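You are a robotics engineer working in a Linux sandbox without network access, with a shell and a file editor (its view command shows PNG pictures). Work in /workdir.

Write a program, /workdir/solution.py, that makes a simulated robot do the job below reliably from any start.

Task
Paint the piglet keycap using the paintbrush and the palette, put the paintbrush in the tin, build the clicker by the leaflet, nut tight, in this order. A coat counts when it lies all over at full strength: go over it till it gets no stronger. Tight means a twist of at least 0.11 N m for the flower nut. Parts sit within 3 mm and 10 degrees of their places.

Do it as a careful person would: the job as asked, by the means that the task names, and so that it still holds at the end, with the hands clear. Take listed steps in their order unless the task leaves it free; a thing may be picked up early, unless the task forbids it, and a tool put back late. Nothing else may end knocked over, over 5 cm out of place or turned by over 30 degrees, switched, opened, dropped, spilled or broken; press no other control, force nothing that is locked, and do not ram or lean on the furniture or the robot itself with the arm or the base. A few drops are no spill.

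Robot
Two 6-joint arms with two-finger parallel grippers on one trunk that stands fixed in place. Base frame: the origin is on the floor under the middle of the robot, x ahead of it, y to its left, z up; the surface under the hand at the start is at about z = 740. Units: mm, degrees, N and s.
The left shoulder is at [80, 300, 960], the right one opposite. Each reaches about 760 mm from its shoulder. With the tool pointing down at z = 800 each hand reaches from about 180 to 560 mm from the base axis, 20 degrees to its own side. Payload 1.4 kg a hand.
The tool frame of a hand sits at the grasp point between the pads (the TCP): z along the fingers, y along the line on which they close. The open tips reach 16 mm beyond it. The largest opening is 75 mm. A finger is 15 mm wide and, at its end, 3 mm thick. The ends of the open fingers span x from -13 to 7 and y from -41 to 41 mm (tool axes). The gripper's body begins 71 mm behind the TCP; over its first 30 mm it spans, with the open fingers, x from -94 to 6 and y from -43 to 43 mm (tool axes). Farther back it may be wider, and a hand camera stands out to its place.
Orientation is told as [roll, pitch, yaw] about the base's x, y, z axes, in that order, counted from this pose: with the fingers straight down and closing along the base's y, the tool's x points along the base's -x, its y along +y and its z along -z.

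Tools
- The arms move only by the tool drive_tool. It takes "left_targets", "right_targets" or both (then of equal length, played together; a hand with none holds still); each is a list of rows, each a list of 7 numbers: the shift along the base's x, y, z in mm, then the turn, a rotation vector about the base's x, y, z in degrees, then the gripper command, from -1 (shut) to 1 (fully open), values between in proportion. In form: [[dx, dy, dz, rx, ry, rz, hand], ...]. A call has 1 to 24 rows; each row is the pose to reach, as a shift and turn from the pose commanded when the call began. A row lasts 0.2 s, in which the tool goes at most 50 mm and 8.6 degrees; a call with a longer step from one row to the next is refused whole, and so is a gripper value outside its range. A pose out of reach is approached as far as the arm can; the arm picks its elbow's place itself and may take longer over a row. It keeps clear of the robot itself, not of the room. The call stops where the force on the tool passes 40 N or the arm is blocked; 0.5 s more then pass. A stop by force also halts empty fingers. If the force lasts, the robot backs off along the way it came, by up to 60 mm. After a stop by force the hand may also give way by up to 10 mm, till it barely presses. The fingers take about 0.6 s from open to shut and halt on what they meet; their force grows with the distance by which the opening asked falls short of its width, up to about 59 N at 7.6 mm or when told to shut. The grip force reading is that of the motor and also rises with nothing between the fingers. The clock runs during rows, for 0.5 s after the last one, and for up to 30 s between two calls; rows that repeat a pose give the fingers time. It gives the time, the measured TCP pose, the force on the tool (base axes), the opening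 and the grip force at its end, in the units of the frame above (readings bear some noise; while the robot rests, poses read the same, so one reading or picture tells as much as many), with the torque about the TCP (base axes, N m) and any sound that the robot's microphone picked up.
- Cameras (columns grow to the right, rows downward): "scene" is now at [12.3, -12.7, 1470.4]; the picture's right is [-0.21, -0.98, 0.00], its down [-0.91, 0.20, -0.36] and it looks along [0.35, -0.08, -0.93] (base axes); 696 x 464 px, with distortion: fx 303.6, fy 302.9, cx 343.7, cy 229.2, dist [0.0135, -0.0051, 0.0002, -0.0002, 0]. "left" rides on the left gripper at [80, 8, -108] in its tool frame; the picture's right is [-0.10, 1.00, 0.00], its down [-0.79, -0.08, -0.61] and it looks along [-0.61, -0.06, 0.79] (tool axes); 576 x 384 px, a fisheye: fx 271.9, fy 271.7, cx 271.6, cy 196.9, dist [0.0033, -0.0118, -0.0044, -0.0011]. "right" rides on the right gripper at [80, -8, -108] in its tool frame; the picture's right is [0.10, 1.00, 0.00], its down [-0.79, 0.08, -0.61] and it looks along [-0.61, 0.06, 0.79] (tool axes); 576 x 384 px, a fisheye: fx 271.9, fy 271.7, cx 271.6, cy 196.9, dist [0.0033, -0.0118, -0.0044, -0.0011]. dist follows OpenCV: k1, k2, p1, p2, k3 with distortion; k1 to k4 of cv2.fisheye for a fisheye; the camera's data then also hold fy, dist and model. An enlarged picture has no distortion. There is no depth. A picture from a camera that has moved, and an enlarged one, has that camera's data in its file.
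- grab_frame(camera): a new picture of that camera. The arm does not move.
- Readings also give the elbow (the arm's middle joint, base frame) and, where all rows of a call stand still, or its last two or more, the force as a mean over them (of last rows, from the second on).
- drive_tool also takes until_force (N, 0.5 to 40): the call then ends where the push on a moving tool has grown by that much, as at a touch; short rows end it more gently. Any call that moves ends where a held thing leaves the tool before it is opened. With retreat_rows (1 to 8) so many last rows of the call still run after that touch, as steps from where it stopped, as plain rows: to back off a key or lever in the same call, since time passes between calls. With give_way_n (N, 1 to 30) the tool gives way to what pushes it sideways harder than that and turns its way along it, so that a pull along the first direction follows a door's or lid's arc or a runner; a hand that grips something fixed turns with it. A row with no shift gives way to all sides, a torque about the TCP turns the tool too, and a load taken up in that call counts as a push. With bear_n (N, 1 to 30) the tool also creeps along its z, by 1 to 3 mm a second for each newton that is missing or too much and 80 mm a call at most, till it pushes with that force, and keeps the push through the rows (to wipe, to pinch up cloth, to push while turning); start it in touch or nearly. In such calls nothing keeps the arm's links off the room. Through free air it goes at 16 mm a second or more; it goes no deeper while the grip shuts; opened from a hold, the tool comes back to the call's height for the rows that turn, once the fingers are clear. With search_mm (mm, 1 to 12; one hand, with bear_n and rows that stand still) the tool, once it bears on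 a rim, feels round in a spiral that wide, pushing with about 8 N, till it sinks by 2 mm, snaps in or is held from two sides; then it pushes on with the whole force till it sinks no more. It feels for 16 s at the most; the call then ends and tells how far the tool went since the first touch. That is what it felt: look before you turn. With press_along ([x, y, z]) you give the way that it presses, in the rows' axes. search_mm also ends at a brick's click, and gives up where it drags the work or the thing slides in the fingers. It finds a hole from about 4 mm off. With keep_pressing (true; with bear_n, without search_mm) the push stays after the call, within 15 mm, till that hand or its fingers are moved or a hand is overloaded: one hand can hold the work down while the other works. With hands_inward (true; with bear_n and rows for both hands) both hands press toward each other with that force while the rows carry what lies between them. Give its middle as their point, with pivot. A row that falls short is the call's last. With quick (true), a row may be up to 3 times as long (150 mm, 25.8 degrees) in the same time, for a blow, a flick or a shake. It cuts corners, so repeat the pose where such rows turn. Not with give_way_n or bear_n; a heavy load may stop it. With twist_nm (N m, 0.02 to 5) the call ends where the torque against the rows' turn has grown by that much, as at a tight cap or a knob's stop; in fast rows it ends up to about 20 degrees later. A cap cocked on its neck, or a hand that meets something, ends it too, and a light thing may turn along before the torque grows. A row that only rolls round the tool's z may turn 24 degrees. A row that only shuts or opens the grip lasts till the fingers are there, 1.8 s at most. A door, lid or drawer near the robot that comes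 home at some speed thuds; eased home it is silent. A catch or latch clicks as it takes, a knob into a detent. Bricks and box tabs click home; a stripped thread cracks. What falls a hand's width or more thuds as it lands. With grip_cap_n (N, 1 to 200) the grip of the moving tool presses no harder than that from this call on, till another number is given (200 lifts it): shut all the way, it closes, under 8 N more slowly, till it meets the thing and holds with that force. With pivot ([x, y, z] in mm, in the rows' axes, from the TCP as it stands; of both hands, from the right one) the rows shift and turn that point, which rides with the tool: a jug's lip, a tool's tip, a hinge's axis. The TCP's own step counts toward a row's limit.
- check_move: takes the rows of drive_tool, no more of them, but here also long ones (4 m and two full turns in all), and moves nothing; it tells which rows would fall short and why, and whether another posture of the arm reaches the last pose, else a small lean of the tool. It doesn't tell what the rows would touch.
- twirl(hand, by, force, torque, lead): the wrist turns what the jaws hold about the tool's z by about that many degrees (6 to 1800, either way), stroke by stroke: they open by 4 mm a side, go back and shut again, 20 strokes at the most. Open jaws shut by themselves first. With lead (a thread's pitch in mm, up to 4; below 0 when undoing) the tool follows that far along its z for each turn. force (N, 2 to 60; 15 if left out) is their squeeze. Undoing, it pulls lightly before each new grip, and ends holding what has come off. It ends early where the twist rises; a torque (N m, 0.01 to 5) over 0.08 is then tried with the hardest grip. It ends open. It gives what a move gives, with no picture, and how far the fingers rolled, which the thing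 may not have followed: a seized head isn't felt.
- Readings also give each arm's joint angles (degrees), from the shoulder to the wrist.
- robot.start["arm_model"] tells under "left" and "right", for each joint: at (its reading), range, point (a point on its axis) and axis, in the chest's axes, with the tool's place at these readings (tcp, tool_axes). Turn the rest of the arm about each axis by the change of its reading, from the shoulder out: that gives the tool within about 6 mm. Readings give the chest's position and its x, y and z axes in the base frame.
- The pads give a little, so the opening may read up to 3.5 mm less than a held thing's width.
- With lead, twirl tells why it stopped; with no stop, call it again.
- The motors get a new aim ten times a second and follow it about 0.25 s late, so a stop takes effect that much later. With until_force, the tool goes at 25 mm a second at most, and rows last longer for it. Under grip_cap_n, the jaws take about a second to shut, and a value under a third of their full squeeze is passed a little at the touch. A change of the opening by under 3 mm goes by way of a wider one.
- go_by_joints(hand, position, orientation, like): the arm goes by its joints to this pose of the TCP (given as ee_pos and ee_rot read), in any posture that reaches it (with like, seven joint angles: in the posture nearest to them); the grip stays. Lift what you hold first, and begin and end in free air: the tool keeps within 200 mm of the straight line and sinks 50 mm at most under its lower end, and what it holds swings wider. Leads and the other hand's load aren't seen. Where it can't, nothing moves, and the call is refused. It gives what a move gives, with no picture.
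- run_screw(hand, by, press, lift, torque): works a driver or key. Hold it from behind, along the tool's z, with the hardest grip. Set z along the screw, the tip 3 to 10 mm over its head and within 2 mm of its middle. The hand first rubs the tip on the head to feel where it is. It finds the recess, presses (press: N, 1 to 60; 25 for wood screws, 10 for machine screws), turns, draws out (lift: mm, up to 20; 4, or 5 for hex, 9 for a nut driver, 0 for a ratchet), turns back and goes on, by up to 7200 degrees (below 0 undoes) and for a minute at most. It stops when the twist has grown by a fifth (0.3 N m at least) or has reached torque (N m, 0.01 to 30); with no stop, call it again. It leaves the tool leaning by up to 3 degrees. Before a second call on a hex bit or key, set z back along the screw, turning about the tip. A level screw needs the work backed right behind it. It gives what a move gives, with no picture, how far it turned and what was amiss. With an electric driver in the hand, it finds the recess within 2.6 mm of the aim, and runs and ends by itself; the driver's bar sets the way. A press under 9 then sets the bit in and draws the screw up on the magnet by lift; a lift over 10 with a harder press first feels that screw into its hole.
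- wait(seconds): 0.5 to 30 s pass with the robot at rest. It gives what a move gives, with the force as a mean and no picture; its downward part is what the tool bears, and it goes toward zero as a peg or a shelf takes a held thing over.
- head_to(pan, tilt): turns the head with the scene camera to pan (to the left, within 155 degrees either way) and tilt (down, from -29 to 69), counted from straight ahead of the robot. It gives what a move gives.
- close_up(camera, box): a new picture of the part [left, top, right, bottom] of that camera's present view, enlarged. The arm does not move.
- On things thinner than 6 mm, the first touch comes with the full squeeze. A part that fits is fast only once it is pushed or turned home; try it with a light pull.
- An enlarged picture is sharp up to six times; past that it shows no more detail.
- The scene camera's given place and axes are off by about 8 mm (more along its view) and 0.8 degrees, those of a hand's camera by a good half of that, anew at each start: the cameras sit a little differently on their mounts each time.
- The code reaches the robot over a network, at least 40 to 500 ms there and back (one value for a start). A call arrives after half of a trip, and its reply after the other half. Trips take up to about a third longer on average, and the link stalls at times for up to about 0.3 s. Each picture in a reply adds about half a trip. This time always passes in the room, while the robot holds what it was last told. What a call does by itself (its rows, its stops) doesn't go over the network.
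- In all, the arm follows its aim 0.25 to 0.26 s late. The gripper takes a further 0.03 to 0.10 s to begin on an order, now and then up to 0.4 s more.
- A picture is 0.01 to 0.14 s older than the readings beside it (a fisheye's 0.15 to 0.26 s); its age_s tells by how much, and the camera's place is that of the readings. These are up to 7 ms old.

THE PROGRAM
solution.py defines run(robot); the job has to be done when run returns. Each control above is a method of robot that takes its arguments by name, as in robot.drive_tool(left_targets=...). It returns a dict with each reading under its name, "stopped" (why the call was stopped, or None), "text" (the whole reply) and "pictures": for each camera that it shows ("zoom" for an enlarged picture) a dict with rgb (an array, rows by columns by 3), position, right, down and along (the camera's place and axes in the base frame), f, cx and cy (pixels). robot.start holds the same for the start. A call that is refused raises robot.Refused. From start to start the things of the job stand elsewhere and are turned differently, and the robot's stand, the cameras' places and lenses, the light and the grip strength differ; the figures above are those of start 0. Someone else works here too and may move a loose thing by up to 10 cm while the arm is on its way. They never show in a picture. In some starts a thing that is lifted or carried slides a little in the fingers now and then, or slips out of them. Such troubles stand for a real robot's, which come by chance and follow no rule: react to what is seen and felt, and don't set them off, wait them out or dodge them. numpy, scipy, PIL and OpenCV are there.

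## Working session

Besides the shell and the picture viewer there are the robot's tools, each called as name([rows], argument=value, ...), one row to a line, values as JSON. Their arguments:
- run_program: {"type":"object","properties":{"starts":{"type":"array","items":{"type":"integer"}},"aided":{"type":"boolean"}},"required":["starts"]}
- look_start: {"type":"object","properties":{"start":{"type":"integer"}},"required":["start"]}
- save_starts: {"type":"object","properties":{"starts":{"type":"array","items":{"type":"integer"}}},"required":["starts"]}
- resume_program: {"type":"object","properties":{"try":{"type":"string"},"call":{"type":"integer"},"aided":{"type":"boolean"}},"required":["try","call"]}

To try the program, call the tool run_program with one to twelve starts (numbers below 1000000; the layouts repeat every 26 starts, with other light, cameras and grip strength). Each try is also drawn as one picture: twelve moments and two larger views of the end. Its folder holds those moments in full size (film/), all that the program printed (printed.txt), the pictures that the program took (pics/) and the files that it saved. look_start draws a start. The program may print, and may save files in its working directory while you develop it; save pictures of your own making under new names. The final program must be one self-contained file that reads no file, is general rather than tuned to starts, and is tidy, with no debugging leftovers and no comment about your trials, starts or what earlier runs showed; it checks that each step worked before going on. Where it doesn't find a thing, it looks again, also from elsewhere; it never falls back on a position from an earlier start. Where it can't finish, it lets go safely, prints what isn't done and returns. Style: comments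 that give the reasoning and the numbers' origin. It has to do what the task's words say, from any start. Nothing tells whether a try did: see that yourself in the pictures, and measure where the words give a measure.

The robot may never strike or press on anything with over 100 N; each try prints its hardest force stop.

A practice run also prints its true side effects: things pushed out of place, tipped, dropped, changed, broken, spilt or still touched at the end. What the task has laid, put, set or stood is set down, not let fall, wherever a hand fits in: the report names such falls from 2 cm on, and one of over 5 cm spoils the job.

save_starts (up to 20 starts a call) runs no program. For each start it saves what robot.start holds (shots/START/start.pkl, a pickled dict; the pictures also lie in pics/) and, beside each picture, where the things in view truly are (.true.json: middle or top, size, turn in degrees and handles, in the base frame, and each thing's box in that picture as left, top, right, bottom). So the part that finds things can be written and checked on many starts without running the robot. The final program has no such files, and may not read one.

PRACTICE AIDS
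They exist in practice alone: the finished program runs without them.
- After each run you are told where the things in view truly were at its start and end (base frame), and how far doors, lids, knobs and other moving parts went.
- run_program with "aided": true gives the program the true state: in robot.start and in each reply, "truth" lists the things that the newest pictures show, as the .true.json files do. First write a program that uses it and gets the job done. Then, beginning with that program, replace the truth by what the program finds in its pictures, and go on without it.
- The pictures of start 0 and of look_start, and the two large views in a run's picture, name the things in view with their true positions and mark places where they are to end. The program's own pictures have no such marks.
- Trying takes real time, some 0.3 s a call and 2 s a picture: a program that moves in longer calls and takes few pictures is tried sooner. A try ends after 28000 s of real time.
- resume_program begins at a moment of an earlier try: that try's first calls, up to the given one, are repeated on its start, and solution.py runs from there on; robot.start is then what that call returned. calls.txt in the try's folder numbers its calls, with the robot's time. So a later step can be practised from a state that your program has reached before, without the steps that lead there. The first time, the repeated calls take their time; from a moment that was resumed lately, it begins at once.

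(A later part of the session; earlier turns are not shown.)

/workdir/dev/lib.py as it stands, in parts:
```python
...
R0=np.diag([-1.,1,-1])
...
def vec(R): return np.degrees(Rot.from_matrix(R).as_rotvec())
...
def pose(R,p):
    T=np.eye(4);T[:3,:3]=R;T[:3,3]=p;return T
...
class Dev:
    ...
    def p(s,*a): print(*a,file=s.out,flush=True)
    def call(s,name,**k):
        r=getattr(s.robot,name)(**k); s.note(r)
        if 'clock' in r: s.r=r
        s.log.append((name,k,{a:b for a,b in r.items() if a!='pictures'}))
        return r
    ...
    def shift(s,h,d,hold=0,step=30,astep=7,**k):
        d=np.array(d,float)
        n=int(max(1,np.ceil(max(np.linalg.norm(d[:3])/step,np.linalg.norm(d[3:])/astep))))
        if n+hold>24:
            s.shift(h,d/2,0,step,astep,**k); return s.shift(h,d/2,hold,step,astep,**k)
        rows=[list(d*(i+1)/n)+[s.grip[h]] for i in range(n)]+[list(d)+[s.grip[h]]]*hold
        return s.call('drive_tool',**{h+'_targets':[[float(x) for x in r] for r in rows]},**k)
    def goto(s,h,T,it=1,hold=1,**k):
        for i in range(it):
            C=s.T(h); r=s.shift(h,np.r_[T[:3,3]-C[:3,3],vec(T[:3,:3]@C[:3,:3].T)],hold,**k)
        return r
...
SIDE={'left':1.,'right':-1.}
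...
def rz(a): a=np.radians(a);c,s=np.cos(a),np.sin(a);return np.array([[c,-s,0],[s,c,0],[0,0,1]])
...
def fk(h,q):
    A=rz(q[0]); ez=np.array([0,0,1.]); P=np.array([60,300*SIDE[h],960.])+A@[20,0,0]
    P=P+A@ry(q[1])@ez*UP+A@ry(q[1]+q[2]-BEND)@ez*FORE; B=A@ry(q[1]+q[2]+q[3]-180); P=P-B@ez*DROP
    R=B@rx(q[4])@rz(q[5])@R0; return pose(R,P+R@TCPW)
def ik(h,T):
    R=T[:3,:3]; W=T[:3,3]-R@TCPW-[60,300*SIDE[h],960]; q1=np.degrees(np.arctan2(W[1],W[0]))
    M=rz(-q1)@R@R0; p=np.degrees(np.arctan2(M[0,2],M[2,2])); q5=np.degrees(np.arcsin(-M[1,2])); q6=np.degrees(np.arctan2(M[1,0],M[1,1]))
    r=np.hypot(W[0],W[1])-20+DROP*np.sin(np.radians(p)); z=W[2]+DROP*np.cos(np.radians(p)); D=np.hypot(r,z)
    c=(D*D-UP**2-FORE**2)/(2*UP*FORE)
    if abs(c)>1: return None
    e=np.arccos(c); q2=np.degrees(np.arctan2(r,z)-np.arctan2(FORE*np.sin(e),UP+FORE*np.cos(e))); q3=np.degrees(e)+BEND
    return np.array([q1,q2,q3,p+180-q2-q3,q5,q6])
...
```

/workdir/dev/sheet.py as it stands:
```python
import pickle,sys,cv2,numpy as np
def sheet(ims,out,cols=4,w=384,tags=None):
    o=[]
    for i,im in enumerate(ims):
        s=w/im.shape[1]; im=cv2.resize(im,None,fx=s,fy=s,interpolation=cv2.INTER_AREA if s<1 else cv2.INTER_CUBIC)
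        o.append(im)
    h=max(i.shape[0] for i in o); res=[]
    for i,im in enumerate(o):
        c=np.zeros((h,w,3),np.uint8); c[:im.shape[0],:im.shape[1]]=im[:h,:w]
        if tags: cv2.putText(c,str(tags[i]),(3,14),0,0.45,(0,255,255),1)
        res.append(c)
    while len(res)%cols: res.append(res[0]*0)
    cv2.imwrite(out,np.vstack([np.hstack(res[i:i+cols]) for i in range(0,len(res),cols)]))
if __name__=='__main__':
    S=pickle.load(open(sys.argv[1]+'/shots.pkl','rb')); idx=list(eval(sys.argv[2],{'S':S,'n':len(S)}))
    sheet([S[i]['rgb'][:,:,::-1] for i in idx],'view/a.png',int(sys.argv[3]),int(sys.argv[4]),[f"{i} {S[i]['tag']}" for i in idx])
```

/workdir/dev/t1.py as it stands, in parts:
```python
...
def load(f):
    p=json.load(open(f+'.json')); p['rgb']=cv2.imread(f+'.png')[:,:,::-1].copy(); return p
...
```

run_program(starts=[52,62,55,58,61,65,67,73,75,76], aided=true)

```text
start 52: the program ran to its end; ended at 10 s after 19 calls; force stops 0; side effects: none; picture: runs/010_start52/film.png
truly, at the start (base frame, mm): paintbrush middle [310.0, -308.0, 762.0], turned 2.0 degrees; piglet keycap middle [246.0, 120.0, 747.0], turned -40.0 degrees; palette middle [400.0, -224.0, 745.0], turned -104.0 degrees; tin top [229.0, -242.0, 744.0], turned -94.0 degrees; clicker base middle [275.0, -48.0, 759.0], turned -4.0 degrees; clicker cover middle [512.0, 285.0, 744.0], turned 163.0 degrees; flower nut middle [244.0, 279.0, 747.0], turned 67.0 degrees; hen keycap middle [354.0, 281.0, 747.0], turned 106.0 degrees; cow keycap middle [388.0, 50.0, 747.0], turned -85.0 degrees; panda keycap middle [209.0, 194.0, 747.0], turned -91.0 degrees; brush rest middle [311.0, -313.0, 752.0], turned -88.0 degrees; tin middle [229.0, -242.0,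 749.0], turned -94.0 degrees; fourth switch stem middle [311.0, -50.0, 774.0], slid to -0.0 (shut 0.0, open 3.0); third switch stem middle [273.0, -48.0, 774.0], slid to -0.0 (shut 0.0, open 3.0); leaflet middle [582.0, -49.0, 873.0], turned -90.0 degrees; second switch stem middle [235.0, -45.0, 774.0], slid to -0.0 (shut 0.0, open 3.0)
truly, at the end (base frame, mm): paintbrush middle [310.0, -308.0, 762.0], turned 2.0 degrees; piglet keycap middle [246.0, 120.0, 747.0], turned -40.0 degrees; palette middle [400.0, -224.0, 745.0], turned -104.0 degrees; tin top [229.0, -242.0, 744.0], turned -94.0 degrees; clicker base middle [275.0, -48.0, 759.0], turned -4.0 degrees; clicker cover middle [512.0, 285.0, 744.0], turned 163.0 degrees; flower nut middle [244.0, 279.0, 747.0], turned 67.0 degrees; hen keycap middle [354.0, 281.0, 747.0], turned 106.0 degrees; cow keycap middle [388.0, 50.0, 747.0], turned -85.0 degrees; panda keycap middle [209.0, 194.0, 747.0], turned -91.0 degrees; brush rest middle [311.0, -313.0, 752.0], turned -88.0 degrees; tin middle [229.0, -242.0, 749.0], turned -94.0 degrees
truly, parts that move: fourth switch stem slides from 0 (shut) to 3 (open) mm: -0 at the start, -0 to -0 on the way, -0 at the end; third switch stem slides from 0 (shut) to 3 (open) mm: -0 at the start, -0 to -0 on the way, -0 at the end; second switch stem slides from 0 (shut) to 3 (open) mm: -0 at the start, -0 to -0 on the way, -0 at the end

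start 62: the program ran to its end; ended at 9 s after 19 calls; force stops 0; side effects: none; picture: runs/010_start62/film.png
truly, at the start (base frame, mm): paintbrush middle [415.0, -327.0, 762.0], turned 26.0 degrees; piglet keycap middle [336.0, 28.0, 747.0], turned 104.0 degrees; palette middle [384.0, -134.0, 745.0], turned -129.0 degrees; tin top [212.0, -326.0, 744.0], turned 95.0 degrees; clicker base middle [211.0, -26.0, 759.0], turned -91.0 degrees; clicker cover middle [502.0, 200.0, 744.0], turned 3.0 degrees; flower nut middle [266.0, 150.0, 747.0], turned -80.0 degrees; hen keycap middle [383.0, 111.0, 747.0], turned -66.0 degrees; cow keycap middle [434.0, -22.0, 747.0], turned -113.0 degrees; panda keycap middle [237.0, 208.0, 747.0], turned -152.0 degrees; brush rest middle [418.0, -331.0, 752.0], turned -64.0 degrees; tin middle [212.0, -326.0, 749.0], turned 95.0 degrees; leaflet middle [581.0, -103.0, 873.0], turned -90.0 degrees; first switch stem middle [212.0, 52.0, 774.0], slid to -0.0 (shut 0.0, open 3.0); second switch stem middle [212.0, 14.0, 774.0], slid to -0.0 (shut 0.0, open 3.0)
truly, at the end (base frame, mm): paintbrush middle [415.0, -327.0, 762.0], turned 26.0 degrees; piglet keycap middle [336.0, 28.0, 747.0], turned 104.0 degrees; palette middle [384.0, -134.0, 745.0], turned -129.0 degrees; tin top [212.0, -326.0, 744.0], turned 95.0 degrees; clicker base middle [211.0, -26.0, 759.0], turned -91.0 degrees; clicker cover middle [502.0, 200.0, 744.0], turned 3.0 degrees; flower nut middle [266.0, 150.0, 747.0], turned -80.0 degrees; hen keycap middle [383.0, 111.0, 747.0], turned -66.0 degrees; cow keycap middle [434.0, -22.0, 747.0], turned -113.0 degrees; panda keycap middle [237.0, 208.0, 747.0], turned -152.0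 degrees; tin middle [212.0, -326.0, 749.0], turned 95.0 degrees; brush rest middle [418.0, -331.0, 752.0], turned -64.0 degrees
truly, parts that move: first switch stem slides from 0 (shut) to 3 (open) mm: -0 at the start, -0 to -0 on the way, -0 at the end; second switch stem slides from 0 (shut) to 3 (open) mm: -0 at the start, -0 to -0 on the way, -0 at the end

start 55: the program ran to its end; ended at 15 s after 19 calls; force stops 0; side effects: none; picture: runs/010_start55/film.png
truly, at the start (base frame, mm): paintbrush middle [467.0, -361.0, 762.0], turned 2.0 degrees; piglet keycap middle [428.0, -91.0, 747.0], turned -21.0 degrees; palette middle [560.0, -393.0, 745.0], turned -75.0 degrees; tin top [363.0, -374.0, 744.0], turned -96.0 degrees; clicker base middle [518.0, -135.0, 759.0], turned -90.0 degrees; clicker cover middle [351.0, 198.0, 744.0], turned -86.0 degrees; flower nut middle [577.0, 255.0, 747.0], turned 70.0 degrees; hen keycap middle [478.0, 66.0, 747.0], turned 9.0 degrees; cow keycap middle [514.0, 130.0, 747.0], turned 158.0 degrees; panda keycap middle [423.0, 174.0, 747.0], turned -71.0 degrees; tin middle [363.0, -374.0, 749.0], turned -96.0 degrees; brush rest middle [468.0, -366.0, 752.0], turned -88.0 degrees; fourth switch stem middle [518.0, -171.0, 774.0], slid to -0.0 (shut 0.0, open 3.0); third switch stem middle [518.0, -133.0, 774.0], slid to -0.0 (shut 0.0, open 3.0); second switch stem middle [518.0, -95.0, 774.0], slid to -0.0 (shut 0.0, open 3.0); first switch stem middle [518.0, -57.0, 774.0], slid to -0.0 (shut 0.0, open 3.0)
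truly, at the end (base frame, mm): paintbrush middle [467.0, -361.0, 762.0], turned 2.0 degrees; piglet keycap middle [428.0, -91.0, 747.0], turned -21.0 degrees; palette middle [560.0, -393.0, 745.0], turned -75.0 degrees; tin top [363.0, -374.0, 744.0], turned -96.0 degrees; clicker base middle [518.0, -135.0, 759.0], turned -90.0 degrees; clicker cover middle [351.0, 198.0, 744.0], turned -86.0 degrees; flower nut middle [577.0, 255.0, 747.0], turned 70.0 degrees; hen keycap middle [478.0, 66.0, 747.0], turned 9.0 degrees; cow keycap middle [514.0, 130.0, 747.0], turned 158.0 degrees; panda keycap middle [423.0, 174.0, 747.0], turned -71.0 degrees; tin middle [363.0, -374.0, 749.0], turned -96.0 degrees; brush rest middle [468.0, -366.0, 752.0], turned -88.0 degrees; fourth switch stem middle [518.0, -171.0, 774.0], slid to -0.0 (shut 0.0, open 3.0)
truly, parts that move: fourth switch stem slides from 0 (shut) to 3 (open) mm: -0 at the start, -0 to -0 on the way, -0 at the end; third switch stem slides from 0 (shut) to 3 (open) mm: -0 at the start, -0 to -0 on the way, -0 at the end; second switch stem slides from 0 (shut) to 3 (open) mm: -0 at the start, -0 to -0 on the way, -0 at the end; first switch stem slides from 0 (shut) to 3 (open) mm: -0 at the start, -0 to -0 on the way, -0 at the end

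start 58: the program ran to its end; ended at 11 s after 19 calls; force stops 0; side effects: none; picture: runs/010_start58/film.png
truly, at the start (base frame, mm): paintbrush middle [463.0, -365.0, 762.0], turned 21.0 degrees; piglet keycap middle [418.0, -96.0, 747.0], turned -7.0 degrees; palette middle [586.0, -434.0, 745.0], turned -78.0 degrees; tin top [345.0, -375.0, 744.0], turned -89.0 degrees; clicker base middle [491.0, -196.0, 759.0], turned -1.0 degrees; clicker cover middle [677.0, 180.0, 744.0], turned 159.0 degrees; flower nut middle [394.0, 106.0, 747.0], turned 21.0 degrees; hen keycap middle [539.0, 77.0, 747.0], turned 46.0 degrees; cow keycap middle [488.0, -74.0, 747.0], turned 18.0 degrees; panda keycap middle [455.0, 95.0, 747.0], turned -42.0 degrees; first switch stem middle [413.0, -195.0, 774.0], slid to -0.0 (shut 0.0, open 3.0); second switch stem middle [451.0, -196.0, 774.0], slid to -0.0 (shut 0.0, open 3.0); tin middle [345.0, -375.0, 749.0], turned -89.0 degrees; brush rest middle [466.0, -370.0, 752.0], turned -69.0 degrees; third switch stem middle [489.0, -196.0, 774.0], slid to -0.0 (shut 0.0, open 3.0); fourth switch stem middle [527.0, -196.0, 774.0], slid to -0.0 (shut 0.0, open 3.0)
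truly, at the end (base frame, mm): paintbrush middle [463.0, -365.0, 762.0], turned 21.0 degrees; piglet keycap middle [418.0, -96.0, 747.0], turned -7.0 degrees; palette middle [586.0, -434.0, 745.0], turned -78.0 degrees; tin top [345.0, -375.0, 744.0], turned -89.0 degrees; clicker base middle [491.0, -196.0, 759.0], turned -1.0 degrees; clicker cover middle [677.0, 180.0, 744.0], turned 159.0 degrees; flower nut middle [394.0, 106.0, 747.0], turned 21.0 degrees; hen keycap middle [539.0, 77.0, 747.0], turned 46.0 degrees; cow keycap middle [488.0, -74.0, 747.0], turned 18.0 degrees; panda keycap middle [455.0, 95.0, 747.0], turned -42.0 degrees; tin middle [345.0, -375.0, 749.0], turned -89.0 degrees; brush rest middle [466.0, -370.0, 752.0], turned -69.0 degrees; first switch stem middle [413.0, -195.0, 774.0], slid to -0.0 (shut 0.0, open 3.0); second switch stem middle [451.0, -196.0, 774.0], slid to -0.0 (shut 0.0, open 3.0); third switch stem middle [489.0, -196.0, 774.0], slid to -0.0 (shut 0.0, open 3.0); fourth switch stem middle [527.0, -196.0, 774.0], slid to -0.0 (shut 0.0, open 3.0)
truly, parts that move: first switch stem slides from 0 (shut) to 3 (open) mm: -0 at the start, -0 to -0 on the way, -0 at the end; second switch stem slides from 0 (shut) to 3 (open) mm: -0 at the start, -0 to -0 on the way, -0 at the end; third switch stem slides from 0 (shut) to 3 (open) mm: -0 at the start, -0 to -0 on the way, -0 at the end; fourth switch stem slides from 0 (shut) to 3 (open) mm: -0 at the start, -0 to -0 on the way, -0 at the end

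start 61: the program ran to its end; ended at 18 s after 19 calls; force stops 0; side effects: none; picture: runs/010_start61/film.png
truly, at the start (base frame, mm): paintbrush middle [446.0, -242.0, 762.0], turned 19.0 degrees; piglet keycap middle [337.0, 102.0, 747.0], turned 24.0 degrees; palette middle [584.0, -275.0, 745.0], turned -11.0 degrees; tin top [309.0, -283.0, 744.0], turned -94.0 degrees; clicker base middle [468.0, 15.0, 759.0], turned -90.0 degrees; clicker cover middle [539.0, 100.0, 744.0], turned -95.0 degrees; flower nut middle [522.0, 363.0, 747.0], turned -7.0 degrees; hen keycap middle [372.0, 206.0, 747.0], turned -176.0 degrees; cow keycap middle [460.0, 159.0, 747.0], turned -10.0 degrees; panda keycap middle [323.0, 276.0, 747.0], turned -152.0 degrees; brush rest middle [448.0, -247.0, 752.0], turned -71.0 degrees; tin middle [309.0, -283.0, 749.0], turned -94.0 degrees; first switch stem middle [468.0, 93.0, 774.0], slid to -0.0 (shut 0.0, open 3.0); second switch stem middle [468.0, 55.0, 774.0], slid to -0.0 (shut 0.0, open 3.0); fourth switch stem middle [468.0, -21.0, 774.0], slid to -0.0 (shut 0.0, open 3.0); third switch stem middle [468.0, 17.0, 774.0], slid to -0.0 (shut 0.0, open 3.0)
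truly, at the end (base frame, mm): paintbrush middle [446.0, -242.0, 762.0], turned 19.0 degrees; piglet keycap middle [337.0, 102.0, 747.0], turned 24.0 degrees; palette middle [584.0, -275.0, 745.0], turned -11.0 degrees; tin top [309.0, -283.0, 744.0], turned -94.0 degrees; clicker base middle [468.0, 15.0, 759.0], turned -90.0 degrees; clicker cover middle [539.0, 100.0, 744.0], turned -95.0 degrees; flower nut middle [522.0, 363.0, 747.0], turned -7.0 degrees; hen keycap middle [372.0, 206.0, 747.0], turned -176.0 degrees; cow keycap middle [460.0, 159.0, 747.0], turned -10.0 degrees; panda keycap middle [323.0, 276.0, 747.0], turned -152.0 degrees; tin middle [309.0, -283.0, 749.0], turned -94.0 degrees; brush rest middle [448.0, -247.0, 752.0], turned -71.0 degrees
truly, parts that move: first switch stem slides from 0 (shut) to 3 (open) mm: -0 at the start, -0 to -0 on the way, -0 at the end; second switch stem slides from 0 (shut) to 3 (open) mm: -0 at the start, -0 to -0 on the way, -0 at the end; fourth switch stem slides from 0 (shut) to 3 (open) mm: -0 at the start, -0 to -0 on the way, -0 at the end; third switch stem slides from 0 (shut) to 3 (open) mm: -0 at the start, -0 to -0 on the way, -0 at the end

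start 65: the program ran to its end; ended at 13 s after 19 calls; force stops 0; side effects: none; picture: runs/010_start65/film.png
truly, at the start (base frame, mm): paintbrush middle [450.0, -326.0, 762.0], turned -2.0 degrees; piglet keycap middle [323.0, -64.0, 747.0], turned 90.0 degrees; palette middle [580.0, -438.0, 745.0], turned -155.0 degrees; tin top [307.0, -325.0, 744.0], turned -95.0 degrees; clicker base middle [504.0, -63.0, 759.0], turned -65.0 degrees; clicker cover middle [438.0, 276.0, 744.0], turned -2.0 degrees; flower nut middle [384.0, 207.0, 747.0], turned -99.0 degrees; hen keycap middle [327.0, 196.0, 747.0], turned 30.0 degrees; cow keycap middle [581.0, 114.0, 747.0], turned 165.0 degrees; panda keycap middle [322.0, -2.0, 747.0], turned -95.0 degrees; brush rest middle [450.0, -331.0, 752.0], turned -92.0 degrees; tin middle [307.0, -325.0, 749.0], turned -95.0 degrees; fourth switch stem middle [519.0, -96.0, 774.0], slid to -0.0 (shut 0.0, open 3.0); third switch stem middle [503.0, -61.0, 774.0], slid to -0.0 (shut 0.0, open 3.0); second switch stem middle [487.0, -27.0, 774.0], slid to -0.0 (shut 0.0, open 3.0); first switch stem middle [471.0, 8.0, 774.0], slid to -0.0 (shut 0.0, open 3.0)
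truly, at the end (base frame, mm): paintbrush middle [450.0, -326.0, 762.0], turned -2.0 degrees; piglet keycap middle [323.0, -64.0, 747.0], turned 90.0 degrees; palette middle [580.0, -438.0, 745.0], turned -155.0 degrees; tin top [307.0, -325.0, 744.0], turned -95.0 degrees; clicker base middle [504.0, -63.0, 759.0], turned -65.0 degrees; clicker cover middle [438.0, 276.0, 744.0], turned -2.0 degrees; flower nut middle [384.0, 207.0, 747.0], turned -99.0 degrees; hen keycap middle [327.0, 196.0, 747.0], turned 30.0 degrees; cow keycap middle [581.0, 114.0, 747.0], turned 165.0 degrees; panda keycap middle [322.0, -2.0, 747.0], turned -95.0 degrees; tin middle [307.0, -325.0, 749.0], turned -95.0 degrees; brush rest middle [450.0, -331.0, 752.0], turned -92.0 degrees
truly, parts that move: fourth switch stem slides from 0 (shut) to 3 (open) mm: -0 at the start, -0 to -0 on the way, -0 at the end; third switch stem slides from 0 (shut) to 3 (open) mm: -0 at the start, -0 to -0 on the way, -0 at the end; second switch stem slides from 0 (shut) to 3 (open) mm: -0 at the start, -0 to -0 on the way, -0 at the end; first switch stem slides from 0 (shut) to 3 (open) mm: -0 at the start, -0 to -0 on the way, -0 at the end

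start 67: the program ran to its end; ended at 9 s after 19 calls; force stops 0; side effects: none; picture: runs/010_start67/film.png
truly, at the start (base frame, mm): paintbrush middle [462.0, -240.0, 762.0], turned 0.0 degrees; piglet keycap middle [531.0, 110.0, 747.0], turned 22.0 degrees; palette middle [555.0, -182.0, 745.0], turned 71.0 degrees; tin top [375.0, -264.0, 744.0], turned -98.0 degrees; clicker base middle [459.0, -35.0, 759.0], turned 18.0 degrees; clicker cover middle [617.0, 365.0, 744.0], turned -79.0 degrees; flower nut middle [389.0, 326.0, 747.0], turned -96.0 degrees; hen keycap middle [378.0, 178.0, 747.0], turned -123.0 degrees; cow keycap middle [539.0, 184.0, 747.0], turned -157.0 degrees; panda keycap middle [322.0, 239.0, 747.0], turned -83.0 degrees; tin middle [375.0, -264.0, 749.0], turned -98.0 degrees; brush rest middle [463.0, -245.0, 752.0], turned -90.0 degrees; first switch stem middle [385.0, -59.0, 774.0], slid to -0.0 (shut 0.0, open 3.0); second switch stem middle [421.0, -47.0, 774.0], slid to -0.0 (shut 0.0, open 3.0); third switch stem middle [457.0, -36.0, 774.0], slid to -0.0 (shut 0.0, open 3.0); fourth switch stem middle [493.0, -24.0, 774.0], slid to -0.0 (shut 0.0, open 3.0)
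truly, at the end (base frame, mm): paintbrush middle [462.0, -240.0, 762.0], turned 0.0 degrees; piglet keycap middle [531.0, 110.0, 747.0], turned 22.0 degrees; palette middle [555.0, -182.0, 745.0], turned 71.0 degrees; tin top [375.0, -264.0, 744.0], turned -98.0 degrees; clicker base middle [459.0, -35.0, 759.0], turned 18.0 degrees; clicker cover middle [617.0, 365.0, 744.0], turned -79.0 degrees; flower nut middle [389.0, 326.0, 747.0], turned -96.0 degrees; hen keycap middle [378.0, 178.0, 747.0], turned -123.0 degrees; cow keycap middle [539.0, 184.0, 747.0], turned -157.0 degrees; panda keycap middle [322.0, 239.0, 747.0], turned -83.0 degrees; tin middle [375.0, -264.0, 749.0], turned -98.0 degrees; brush rest middle [463.0, -245.0, 752.0], turned -90.0 degrees
truly, parts that move: first switch stem slides from 0 (shut) to 3 (open) mm: -0 at the start, -0 to -0 on the way, -0 at the end; second switch stem slides from 0 (shut) to 3 (open) mm: -0 at the start, -0 to -0 on the way, -0 at the end; third switch stem slides from 0 (shut) to 3 (open) mm: -0 at the start, -0 to -0 on the way, -0 at the end; fourth switch stem slides from 0 (shut) to 3 (open) mm: -0 at the start, -0 to -0 on the way, -0 at the end

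start 73: the program ran to its end; ended at 13 s after 19 calls; force stops 0; side effects: none; picture: runs/010_start73/film.png
truly, at the start (base frame, mm): paintbrush middle [552.0, -197.0, 762.0], turned 3.0 degrees; piglet keycap middle [424.0, 190.0, 747.0], turned -119.0 degrees; palette middle [666.0, -218.0, 745.0], turned 95.0 degrees; tin top [346.0, -198.0, 744.0], turned -89.0 degrees; clicker base middle [425.0, -6.0, 759.0], turned -10.0 degrees; clicker cover middle [556.0, 368.0, 744.0], turned -89.0 degrees; flower nut middle [352.0, 332.0, 747.0], turned 135.0 degrees; hen keycap middle [559.0, 179.0, 747.0], turned -82.0 degrees; cow keycap middle [490.0, 250.0, 747.0], turned 50.0 degrees; panda keycap middle [447.0, 370.0, 747.0], turned -137.0 degrees; tin middle [346.0, -198.0, 749.0], turned -89.0 degrees; brush rest middle [553.0, -202.0, 752.0], turned -87.0 degrees; fourth switch stem middle [460.0, -12.0, 774.0], slid to -0.0 (shut 0.0, open 3.0); third switch stem middle [423.0, -6.0, 774.0], slid to -0.0 (shut 0.0, open 3.0); first switch stem middle [348.0, 7.0, 774.0], slid to -0.0 (shut 0.0, open 3.0); second switch stem middle [386.0, 1.0, 774.0], slid to -0.0 (shut 0.0, open 3.0)
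truly, at the end (base frame, mm): paintbrush middle [552.0, -197.0, 762.0], turned 3.0 degrees; piglet keycap middle [424.0, 190.0, 747.0], turned -119.0 degrees; palette middle [666.0, -218.0, 745.0], turned 95.0 degrees; tin top [346.0, -198.0, 744.0], turned -89.0 degrees; clicker base middle [425.0, -6.0, 759.0], turned -10.0 degrees; clicker cover middle [556.0, 368.0, 744.0], turned -89.0 degrees; flower nut middle [352.0, 332.0, 747.0], turned 135.0 degrees; hen keycap middle [559.0, 179.0, 747.0], turned -82.0 degrees; cow keycap middle [490.0, 250.0, 747.0], turned 50.0 degrees; panda keycap middle [447.0, 370.0, 747.0], turned -137.0 degrees; tin middle [346.0, -198.0, 749.0], turned -89.0 degrees
truly, parts that move: fourth switch stem slides from 0 (shut) to 3 (open) mm: -0 at the start, -0 to -0 on the way, -0 at the end; third switch stem slides from 0 (shut) to 3 (open) mm: -0 at the start, -0 to -0 on the way, -0 at the end; first switch stem slides from 0 (shut) to 3 (open) mm: -0 at the start, -0 to -0 on the way, -0 at the end; second switch stem slides from 0 (shut) to 3 (open) mm: -0 at the start, -0 to -0 on the way, -0 at the end

start 75: the program ran to its end; ended at 12 s after 19 calls; force stops 0; side effects: none; picture: runs/010_start75/film.png
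truly, at the start (base frame, mm): paintbrush middle [412.0, -391.0, 762.0], turned -2.0 degrees; piglet keycap middle [360.0, -69.0, 747.0], turned -110.0 degrees; palette middle [501.0, -342.0, 745.0], turned -103.0 degrees; tin top [323.0, -372.0, 744.0], turned -81.0 degrees; clicker base middle [433.0, -163.0, 759.0], turned -161.0 degrees; clicker cover middle [516.0, 102.0, 744.0], turned -94.0 degrees; flower nut middle [371.0, 156.0, 747.0], turned 166.0 degrees; hen keycap middle [437.0, 39.0, 747.0], turned 116.0 degrees; cow keycap middle [453.0, -53.0, 747.0], turned -25.0 degrees; panda keycap middle [290.0, -63.0, 747.0], turned 159.0 degrees; fourth switch stem middle [399.0, -175.0, 774.0], slid to -0.0 (shut 0.0, open 3.0); brush rest middle [413.0, -396.0, 752.0], turned -92.0 degrees; tin middle [323.0, -372.0, 749.0], turned -81.0 degrees; third switch stem middle [435.0, -162.0, 774.0], slid to -0.0 (shut 0.0, open 3.0); second switch stem middle [471.0, -150.0, 774.0], slid to -0.0 (shut 0.0, open 3.0); first switch stem middle [507.0, -138.0, 774.0], slid to -0.0 (shut 0.0, open 3.0)
truly, at the end (base frame, mm): paintbrush middle [412.0, -391.0, 762.0], turned -2.0 degrees; piglet keycap middle [360.0, -69.0, 747.0], turned -110.0 degrees; palette middle [501.0, -342.0, 745.0], turned -103.0 degrees; tin top [323.0, -372.0, 744.0], turned -81.0 degrees; clicker base middle [433.0, -163.0, 759.0], turned -161.0 degrees; clicker cover middle [516.0, 102.0, 744.0], turned -94.0 degrees; flower nut middle [371.0, 156.0, 747.0], turned 166.0 degrees; hen keycap middle [437.0, 39.0, 747.0], turned 116.0 degrees; cow keycap middle [453.0, -53.0, 747.0], turned -25.0 degrees; panda keycap middle [290.0, -63.0, 747.0], turned 159.0 degrees; tin middle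 [323.0, -372.0, 749.0], turned -81.0 degrees; brush rest middle [413.0, -396.0, 752.0], turned -92.0 degrees; fourth switch stem middle [399.0, -175.0, 774.0], slid to -0.0 (shut 0.0, open 3.0); third switch stem middle [435.0, -162.0, 774.0], slid to -0.0 (shut 0.0, open 3.0); second switch stem middle [471.0, -150.0, 774.0], slid to -0.0 (shut 0.0, open 3.0)
truly, parts that move: fourth switch stem slides from 0 (shut) to 3 (open) mm: -0 at the start, -0 to -0 on the way, -0 at the end; third switch stem slides from 0 (shut) to 3 (open) mm: -0 at the start, -0 to -0 on the way, -0 at the end; second switch stem slides from 0 (shut) to 3 (open) mm: -0 at the start, -0 to -0 on the way, -0 at the end; first switch stem slides from 0 (shut) to 3 (open) mm: -0 at the start, -0 to -0 on the way, -0 at the end

start 76: the program ran to its end; ended at 15 s after 19 calls; force stops 0; side effects: none; picture: runs/010_start76/film.png
truly, at the start (base frame, mm): paintbrush middle [456.0, -296.0, 762.0], turned 18.0 degrees; piglet keycap middle [518.0, 20.0, 747.0], turned -109.0 degrees; palette middle [555.0, -361.0, 745.0], turned 87.0 degrees; tin top [360.0, -299.0, 744.0], turned -94.0 degrees; clicker base middle [418.0, -126.0, 759.0], turned 0.0 degrees; clicker cover middle [676.0, 233.0, 744.0], turned -160.0 degrees; flower nut middle [572.0, 336.0, 747.0], turned -76.0 degrees; hen keycap middle [451.0, 178.0, 747.0], turned 170.0 degrees; cow keycap middle [572.0, -26.0, 747.0], turned 168.0 degrees; panda keycap middle [402.0, 242.0, 747.0], turned 90.0 degrees; tin middle [360.0, -299.0, 749.0], turned -94.0 degrees; brush rest middle [458.0, -300.0, 752.0], turned -72.0 degrees; second switch stem middle [378.0, -126.0, 774.0], slid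 to -0.0 (shut 0.0, open 3.0); third switch stem middle [416.0, -126.0, 774.0], slid to -0.0 (shut 0.0, open 3.0); first switch stem middle [340.0, -127.0, 774.0], slid to -0.0 (shut 0.0, open 3.0); fourth switch stem middle [454.0, -126.0, 774.0], slid to -0.0 (shut 0.0, open 3.0)
truly, at the end (base frame, mm): paintbrush middle [456.0, -296.0, 762.0], turned 18.0 degrees; piglet keycap middle [518.0, 20.0, 747.0], turned -109.0 degrees; palette middle [555.0, -361.0, 745.0], turned 87.0 degrees; tin top [360.0, -299.0, 744.0], turned -94.0 degrees; clicker base middle [418.0, -126.0, 759.0], turned 0.0 degrees; clicker cover middle [676.0, 233.0, 744.0], turned -160.0 degrees; flower nut middle [572.0, 336.0, 747.0], turned -76.0 degrees; hen keycap middle [451.0, 178.0, 747.0], turned 170.0 degrees; cow keycap middle [572.0, -26.0, 747.0], turned 168.0 degrees; panda keycap middle [402.0, 242.0, 747.0], turned 90.0 degrees; tin middle [360.0, -299.0, 749.0], turned -94.0 degrees; brush rest middle [458.0, -300.0, 752.0], turned -72.0 degrees; first switch stem middle [340.0, -127.0, 774.0], slid to -0.0 (shut 0.0, open 3.0); second switch stem middle [378.0, -126.0, 774.0], slid to -0.0 (shut 0.0, open 3.0); third switch stem middle [416.0, -126.0, 774.0], slid to -0.0 (shut 0.0, open 3.0)
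truly, parts that move: second switch stem slides from 0 (shut) to 3 (open) mm: -0 at the start, -0 to -0 on the way, -0 at the end; third switch stem slides from 0 (shut) to 3 (open) mm: -0 at the start, -0 to -0 on the way, -0 at the end; first switch stem slides from 0 (shut) to 3 (open) mm: -0 at the start, -0 to -0 on the way, -0 at the end; fourth switch stem slides from 0 (shut) to 3 (open) mm: -0 at the start, -0 to -0 on the way, -0 at the end
```

```bash
cd /workdir; python3 - <<'E'
import sys; sys.path.insert(0,'dev')
from sheet import *
L=[52,55,58,61,62,65,67,73,75,76]
D={s:pickle.load(open(f'runs/010_start{s}/shots.pkl','rb')) for s in L}
ims=[D[s][0]['rgb'][40:340,100:600,::-1] for s in (52,58,62,76)]+[p['rgb'][:,:,::-1] for p in D[58][1:] if p['cam']=='scene'][:8]
sheet(ims,'view/a.png',4,480)
print([(p['tag'],p['rgb'].shape) for p in D[58]])
sheet([p['rgb'][:,:,::-1] for s in (58,62) for p in D[s] if p['cam']!='scene'],'view/b.png',4,400)
E
```

```text
[('full', (464, 696, 3)), ('paintbrush', (460, 696, 3)), ('piglet keycap', (460, 696, 3)), ('palette', (460, 696, 3)), ('clicker base', (460, 696, 3)), ('clicker cover', (460, 696, 3)), ('flower nut', (460, 696, 3)), ('hen keycap', (460, 696, 3)), ('cow keycap', (460, 696, 3)), ('panda keycap', (460, 696, 3)), ('tin', (460, 696, 3)), ('fing70', (576, 576, 3)), ('fing70', (576, 576, 3)), ('fing30', (576, 576, 3)), ('fing30', (576, 576, 3))]
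```

View /workdir/view/a.png

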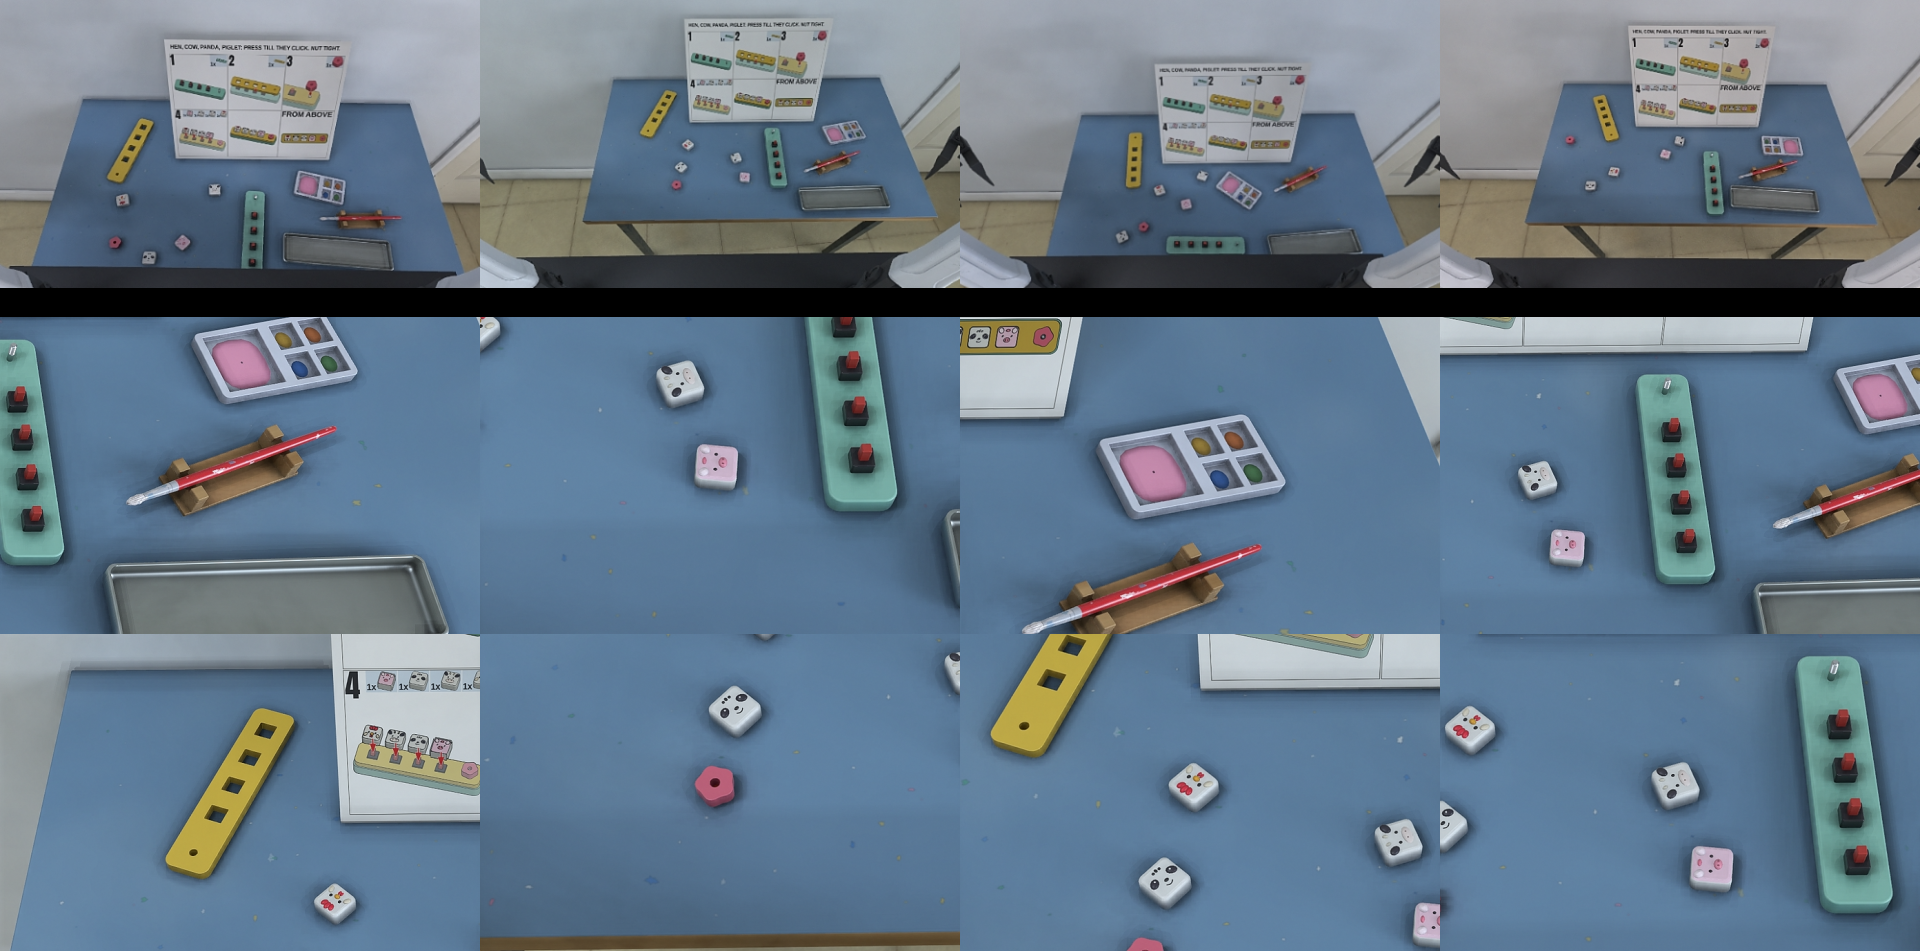

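View /workdir/view/b.png

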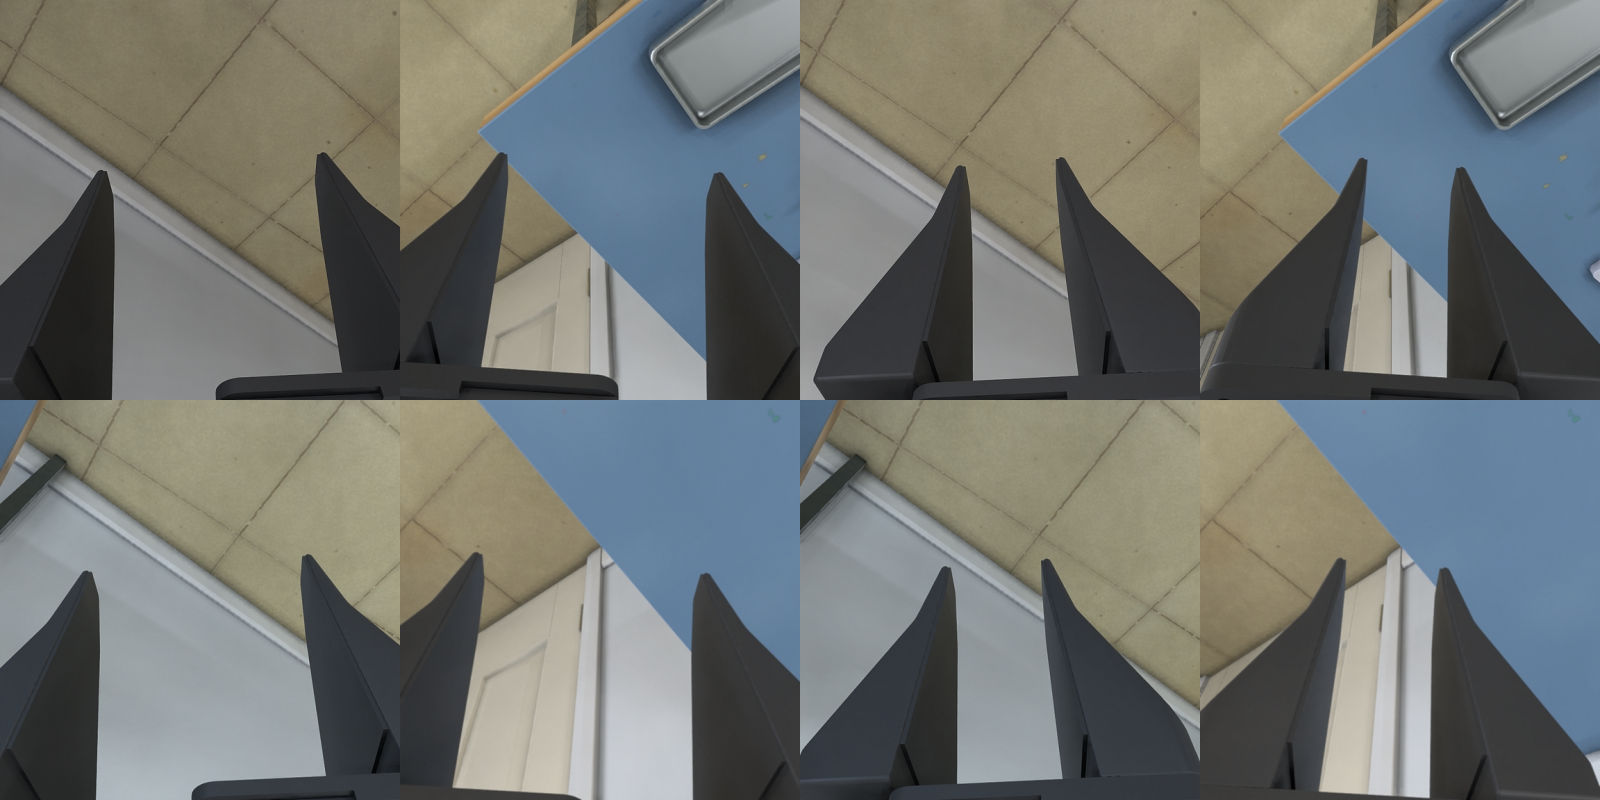

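```bash
cd /workdir; cat > dev/e6.py <<'E'
def body(d):
    np.set_printoptions(precision=2,suppress=True,linewidth=200)
    for h,G in (('left',pose(rz(20)@R0,[380,30,810])),('right',pose(rz(70)@R0,[330,-50,810]))):
        d.goto(h,G,2,2); q0=ik(h,d.T(h)); cur=[q0.copy()]
        def path(L):
            C=fk(h,cur[0]); rows=[]
            for dq in L:
                T=fk(h,q0+dq); rows.append([float(x) for x in np.r_[T[:3,3]-C[:3,3],vec(T[:3,:3]@C[:3,:3].T),1]])
            d.call('drive_tool',**{h+'_targets':rows}); cur[0]=q0+L[-1]
            return np.r_[ik(h,d.T(h))-q0,d.T(h)[:3,3]-fk(h,q0)[:3,3]]
        b=np.array([1,-1,1,1,1,2.])
        for name,prof in (('fast',[1,1,1,0,0,0,0]),('slow',[1,1,1,.7,.4,.2,.1,0,0,0]),('small',[.5,.5,.5,.3,.15,0,0,0]),('dith',[1,1,-.8,-.8,.6,.6,-.45,-.45,.3,.3,-.2,-.2,.12,.12,-.06,-.06,0,0])):
            for s in (1,-1,1,-1):
                d.p(h,name,s,path([b*s*1.5*k for k in prof]))
            d.call('wait',seconds=2); d.p('   wait',np.r_[ik(h,d.T(h))-q0,d.T(h)[:3,3]-fk(h,q0)[:3,3]])
        path([b*-1.5]*3+[b*0]*3)
        for k in range(1,9): d.p('creep',path([b*0.06*k]*3))
        for k in range(7,-9,-2): d.p('back',path([b*0.06*k]*3))
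        d.shift(h,[0,200*SIDE[h],80,0,0,0])
E
cat dev/lib.py dev/e6.py > solution.py
```

```text
(no output)
```

run_program(starts=[25], aided=true)

```text
start 25: the program crashed; ended at 40 s after 18 calls; force stops 0; side effects: none; picture: runs/011_start25/film.png
truly, at the start (base frame, mm): paintbrush middle [385.0, -336.0, 762.0], turned 28.0 degrees; piglet keycap middle [383.0, 106.0, 747.0], turned -23.0 degrees; palette middle [410.0, -93.0, 745.0], turned -26.0 degrees; tin top [267.0, -255.0, 744.0], turned -94.0 degrees; clicker base middle [306.0, 28.0, 759.0], turned -169.0 degrees; clicker cover middle [473.0, 226.0, 744.0], turned -80.0 degrees; flower nut middle [343.0, 368.0, 747.0], turned -42.0 degrees; hen keycap middle [350.0, 240.0, 747.0], turned 10.0 degrees; cow keycap middle [361.0, 183.0, 747.0], turned -88.0 degrees; panda keycap middle [299.0, 140.0, 747.0], turned 128.0 degrees; brush rest middle [387.0, -340.0, 752.0], turned -62.0 degrees; tin middle [267.0, -255.0, 749.0], turned -94.0 degrees; first switch stem middle [383.0, 42.0, 774.0], slid to -0.0 (shut 0.0, open 3.0); second switch stem middle [345.0, 35.0, 774.0], slid to -0.0 (shut 0.0, open 3.0); third switch stem middle [308.0, 28.0, 774.0], slid to -0.0 (shut 0.0, open 3.0); fourth switch stem middle [271.0, 21.0, 774.0], slid to -0.0 (shut 0.0, open 3.0)
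truly, at the end (base frame, mm): paintbrush middle [385.0, -336.0, 762.0], turned 28.0 degrees; piglet keycap middle [383.0, 106.0, 747.0], turned -23.0 degrees; palette middle [410.0, -93.0, 745.0], turned -26.0 degrees; tin top [267.0, -255.0, 744.0], turned -94.0 degrees; clicker base middle [306.0, 28.0, 759.0], turned -169.0 degrees; clicker cover middle [473.0, 226.0, 744.0], turned -80.0 degrees; flower nut middle [343.0, 368.0, 747.0], turned -42.0 degrees; hen keycap middle [350.0, 240.0, 747.0], turned 10.0 degrees; cow keycap middle [361.0, 183.0, 747.0], turned -88.0 degrees; panda keycap middle [299.0, 140.0, 747.0], turned 128.0 degrees; first switch stem middle [383.0, 42.0, 774.0], slid to -0.0 (shut 0.0, open 3.0); second switch stem middle [345.0, 35.0, 774.0], slid to -0.0 (shut 0.0, open 3.0); third switch stem middle [308.0, 28.0, 774.0], slid to -0.0 (shut 0.0, open 3.0); fourth switch stem middle [271.0, 21.0, 774.0], slid to -0.0 (shut 0.0, open 3.0); brush rest middle [387.0, -340.0, 752.0], turned -62.0 degrees; tin middle [267.0, -255.0, 749.0], turned -94.0 degrees
truly, parts that move: first switch stem slides from 0 (shut) to 3 (open) mm: -0 at the start, -0 to -0 on the way, -0 at the end; second switch stem slides from 0 (shut) to 3 (open) mm: -0 at the start, -0 to -0 on the way, -0 at the end; third switch stem slides from 0 (shut) to 3 (open) mm: -0 at the start, -0 to -0 on the way, -0 at the end; fourth switch stem slides from 0 (shut) to 3 (open) mm: -0 at the start, -0 to -0 on the way, -0 at the end
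Traceback (most recent call last):
  File "solution.py", line 89, in run
    try: body(d)
         ~~~~^^^
  File "solution.py", line 104, in body
    d.p(h,name,s,path([b*s*1.5*k for k in prof]))
                 ~~~~^^^^^^^^^^^^^^^^^^^^^^^^^^^
  File "solution.py", line 99, in path
    d.call('drive_tool',**{h+'_targets':rows}); cur[0]=q0+L[-1]
    ~~~~~~^^^^^^^^^^^^^^^^^^^^^^^^^^^^^^^^^^^^
  File "solution.py", line 33, in call
    r=getattr(s.robot,name)(**k); s.note(r)
Refused: row 3 steps farther than a row can; nothing moved
```

```bash
cd /workdir; cat runs/011_start25/log.txt | tr -s ' '
```

```text
left fast 1 [ 0.26 0.06 -0.04 0.29 0.09 0.14 0.5 2.2 -0.2 ]
left fast -1 [-0.31 0.88 -0.24 -0.06 0.04 -0.09 -2. -1.2 -5.3 ]
left fast 1 [ 0.17 -0.33 0.39 -0.06 0.36 0.53 0.6 2.1 0.6 ]
left fast -1 [-0.16 0.52 0.39 -0.5 -0.08 -0.04 -2.2 -0.1 -5.2 ]
 wait [-0.15 0.5 0.41 -0.49 -0.08 -0.05 -2.2 0. -5.1 ]
left slow 1 [ 0.14 -0.01 0.25 -0.05 0.25 0.46 0.2 1.8 -1. ]
left slow -1 [-0.19 0.66 -0.04 -0.09 -0.24 0.09 -2.2 -1. -4.3 ]
left slow 1 [ 0.11 0.02 0.12 0.14 0.31 0.59 0.1 1.7 -0.7 ]
left slow -1 [-0.06 0.45 0.1 -0.16 -0.21 -0.14 -1.6 -0.1 -3.4 ]
 wait [-0.09 0.49 0.12 -0.14 -0.16 -0.11 -1.9 0. -3.8 ]
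left small 1 [ 0.21 -0.02 0.5 -0.15 0.23 0.29 -0.4 2.8 -1.9 ]
left small -1 [-0.24 0.52 0.05 -0.32 -0.19 -0.26 -1.8 -1.4 -3.8 ]
left small 1 [ 0.13 0.02 0.19 0.06 0.31 0.57 0.1 1.9 -1. ]
left small -1 [-0.01 0.72 0.1 -0.22 -0.32 -0.29 -1.9 0.3 -5.2 ]
 wait [ 0. 0.69 0.11 -0.22 -0.32 -0.3 -1.9 0.4 -5.1 ]
```

```bash
cd /workdir; python3 - <<'E'
s=open('dev/e6.py').read()
s=s.replace("('fast',[1,1,1,0,0,0,0]),('slow',[1,1,1,.7,.4,.2,.1,0,0,0]),('small',[.5,.5,.5,.3,.15,0,0,0]),('dith',[1,1,-.8,-.8,.6,.6,-.45,-.45,.3,.3,-.2,-.2,.12,.12,-.06,-.06,0,0])","('dith',[.6,.6,-.5,-.5,.4,.4,-.33,-.33,.26,.26,-.2,-.2,.15,.15,-.1,-.1,0,0]),('still',[0,0,0]),('still1',[0])")
s=s.replace("for h,G in (('left',pose(rz(20)@R0,[380,30,810])),('right',pose(rz(70)@R0,[330,-50,810]))):","for h,G in (('left',pose(rz(20)@R0,[380,30,810])),):")
s+="""        d.goto(h,G,2,2)
        for k in range(24):
            v=np.zeros(6); v[k//8]=.5*(1 if k%8<4 else -1); a=d.T(h); d.shift(h,v,2); d.p('xyz',v[:3],d.T(h)[:3,3]-a[:3,3],vec(d.T(h)[:3,:3]@a[:3,:3].T))
"""
open('dev/e6.py','w').write(s)
E
cat dev/lib.py dev/e6.py > solution.py
```

```text
(no output)
```

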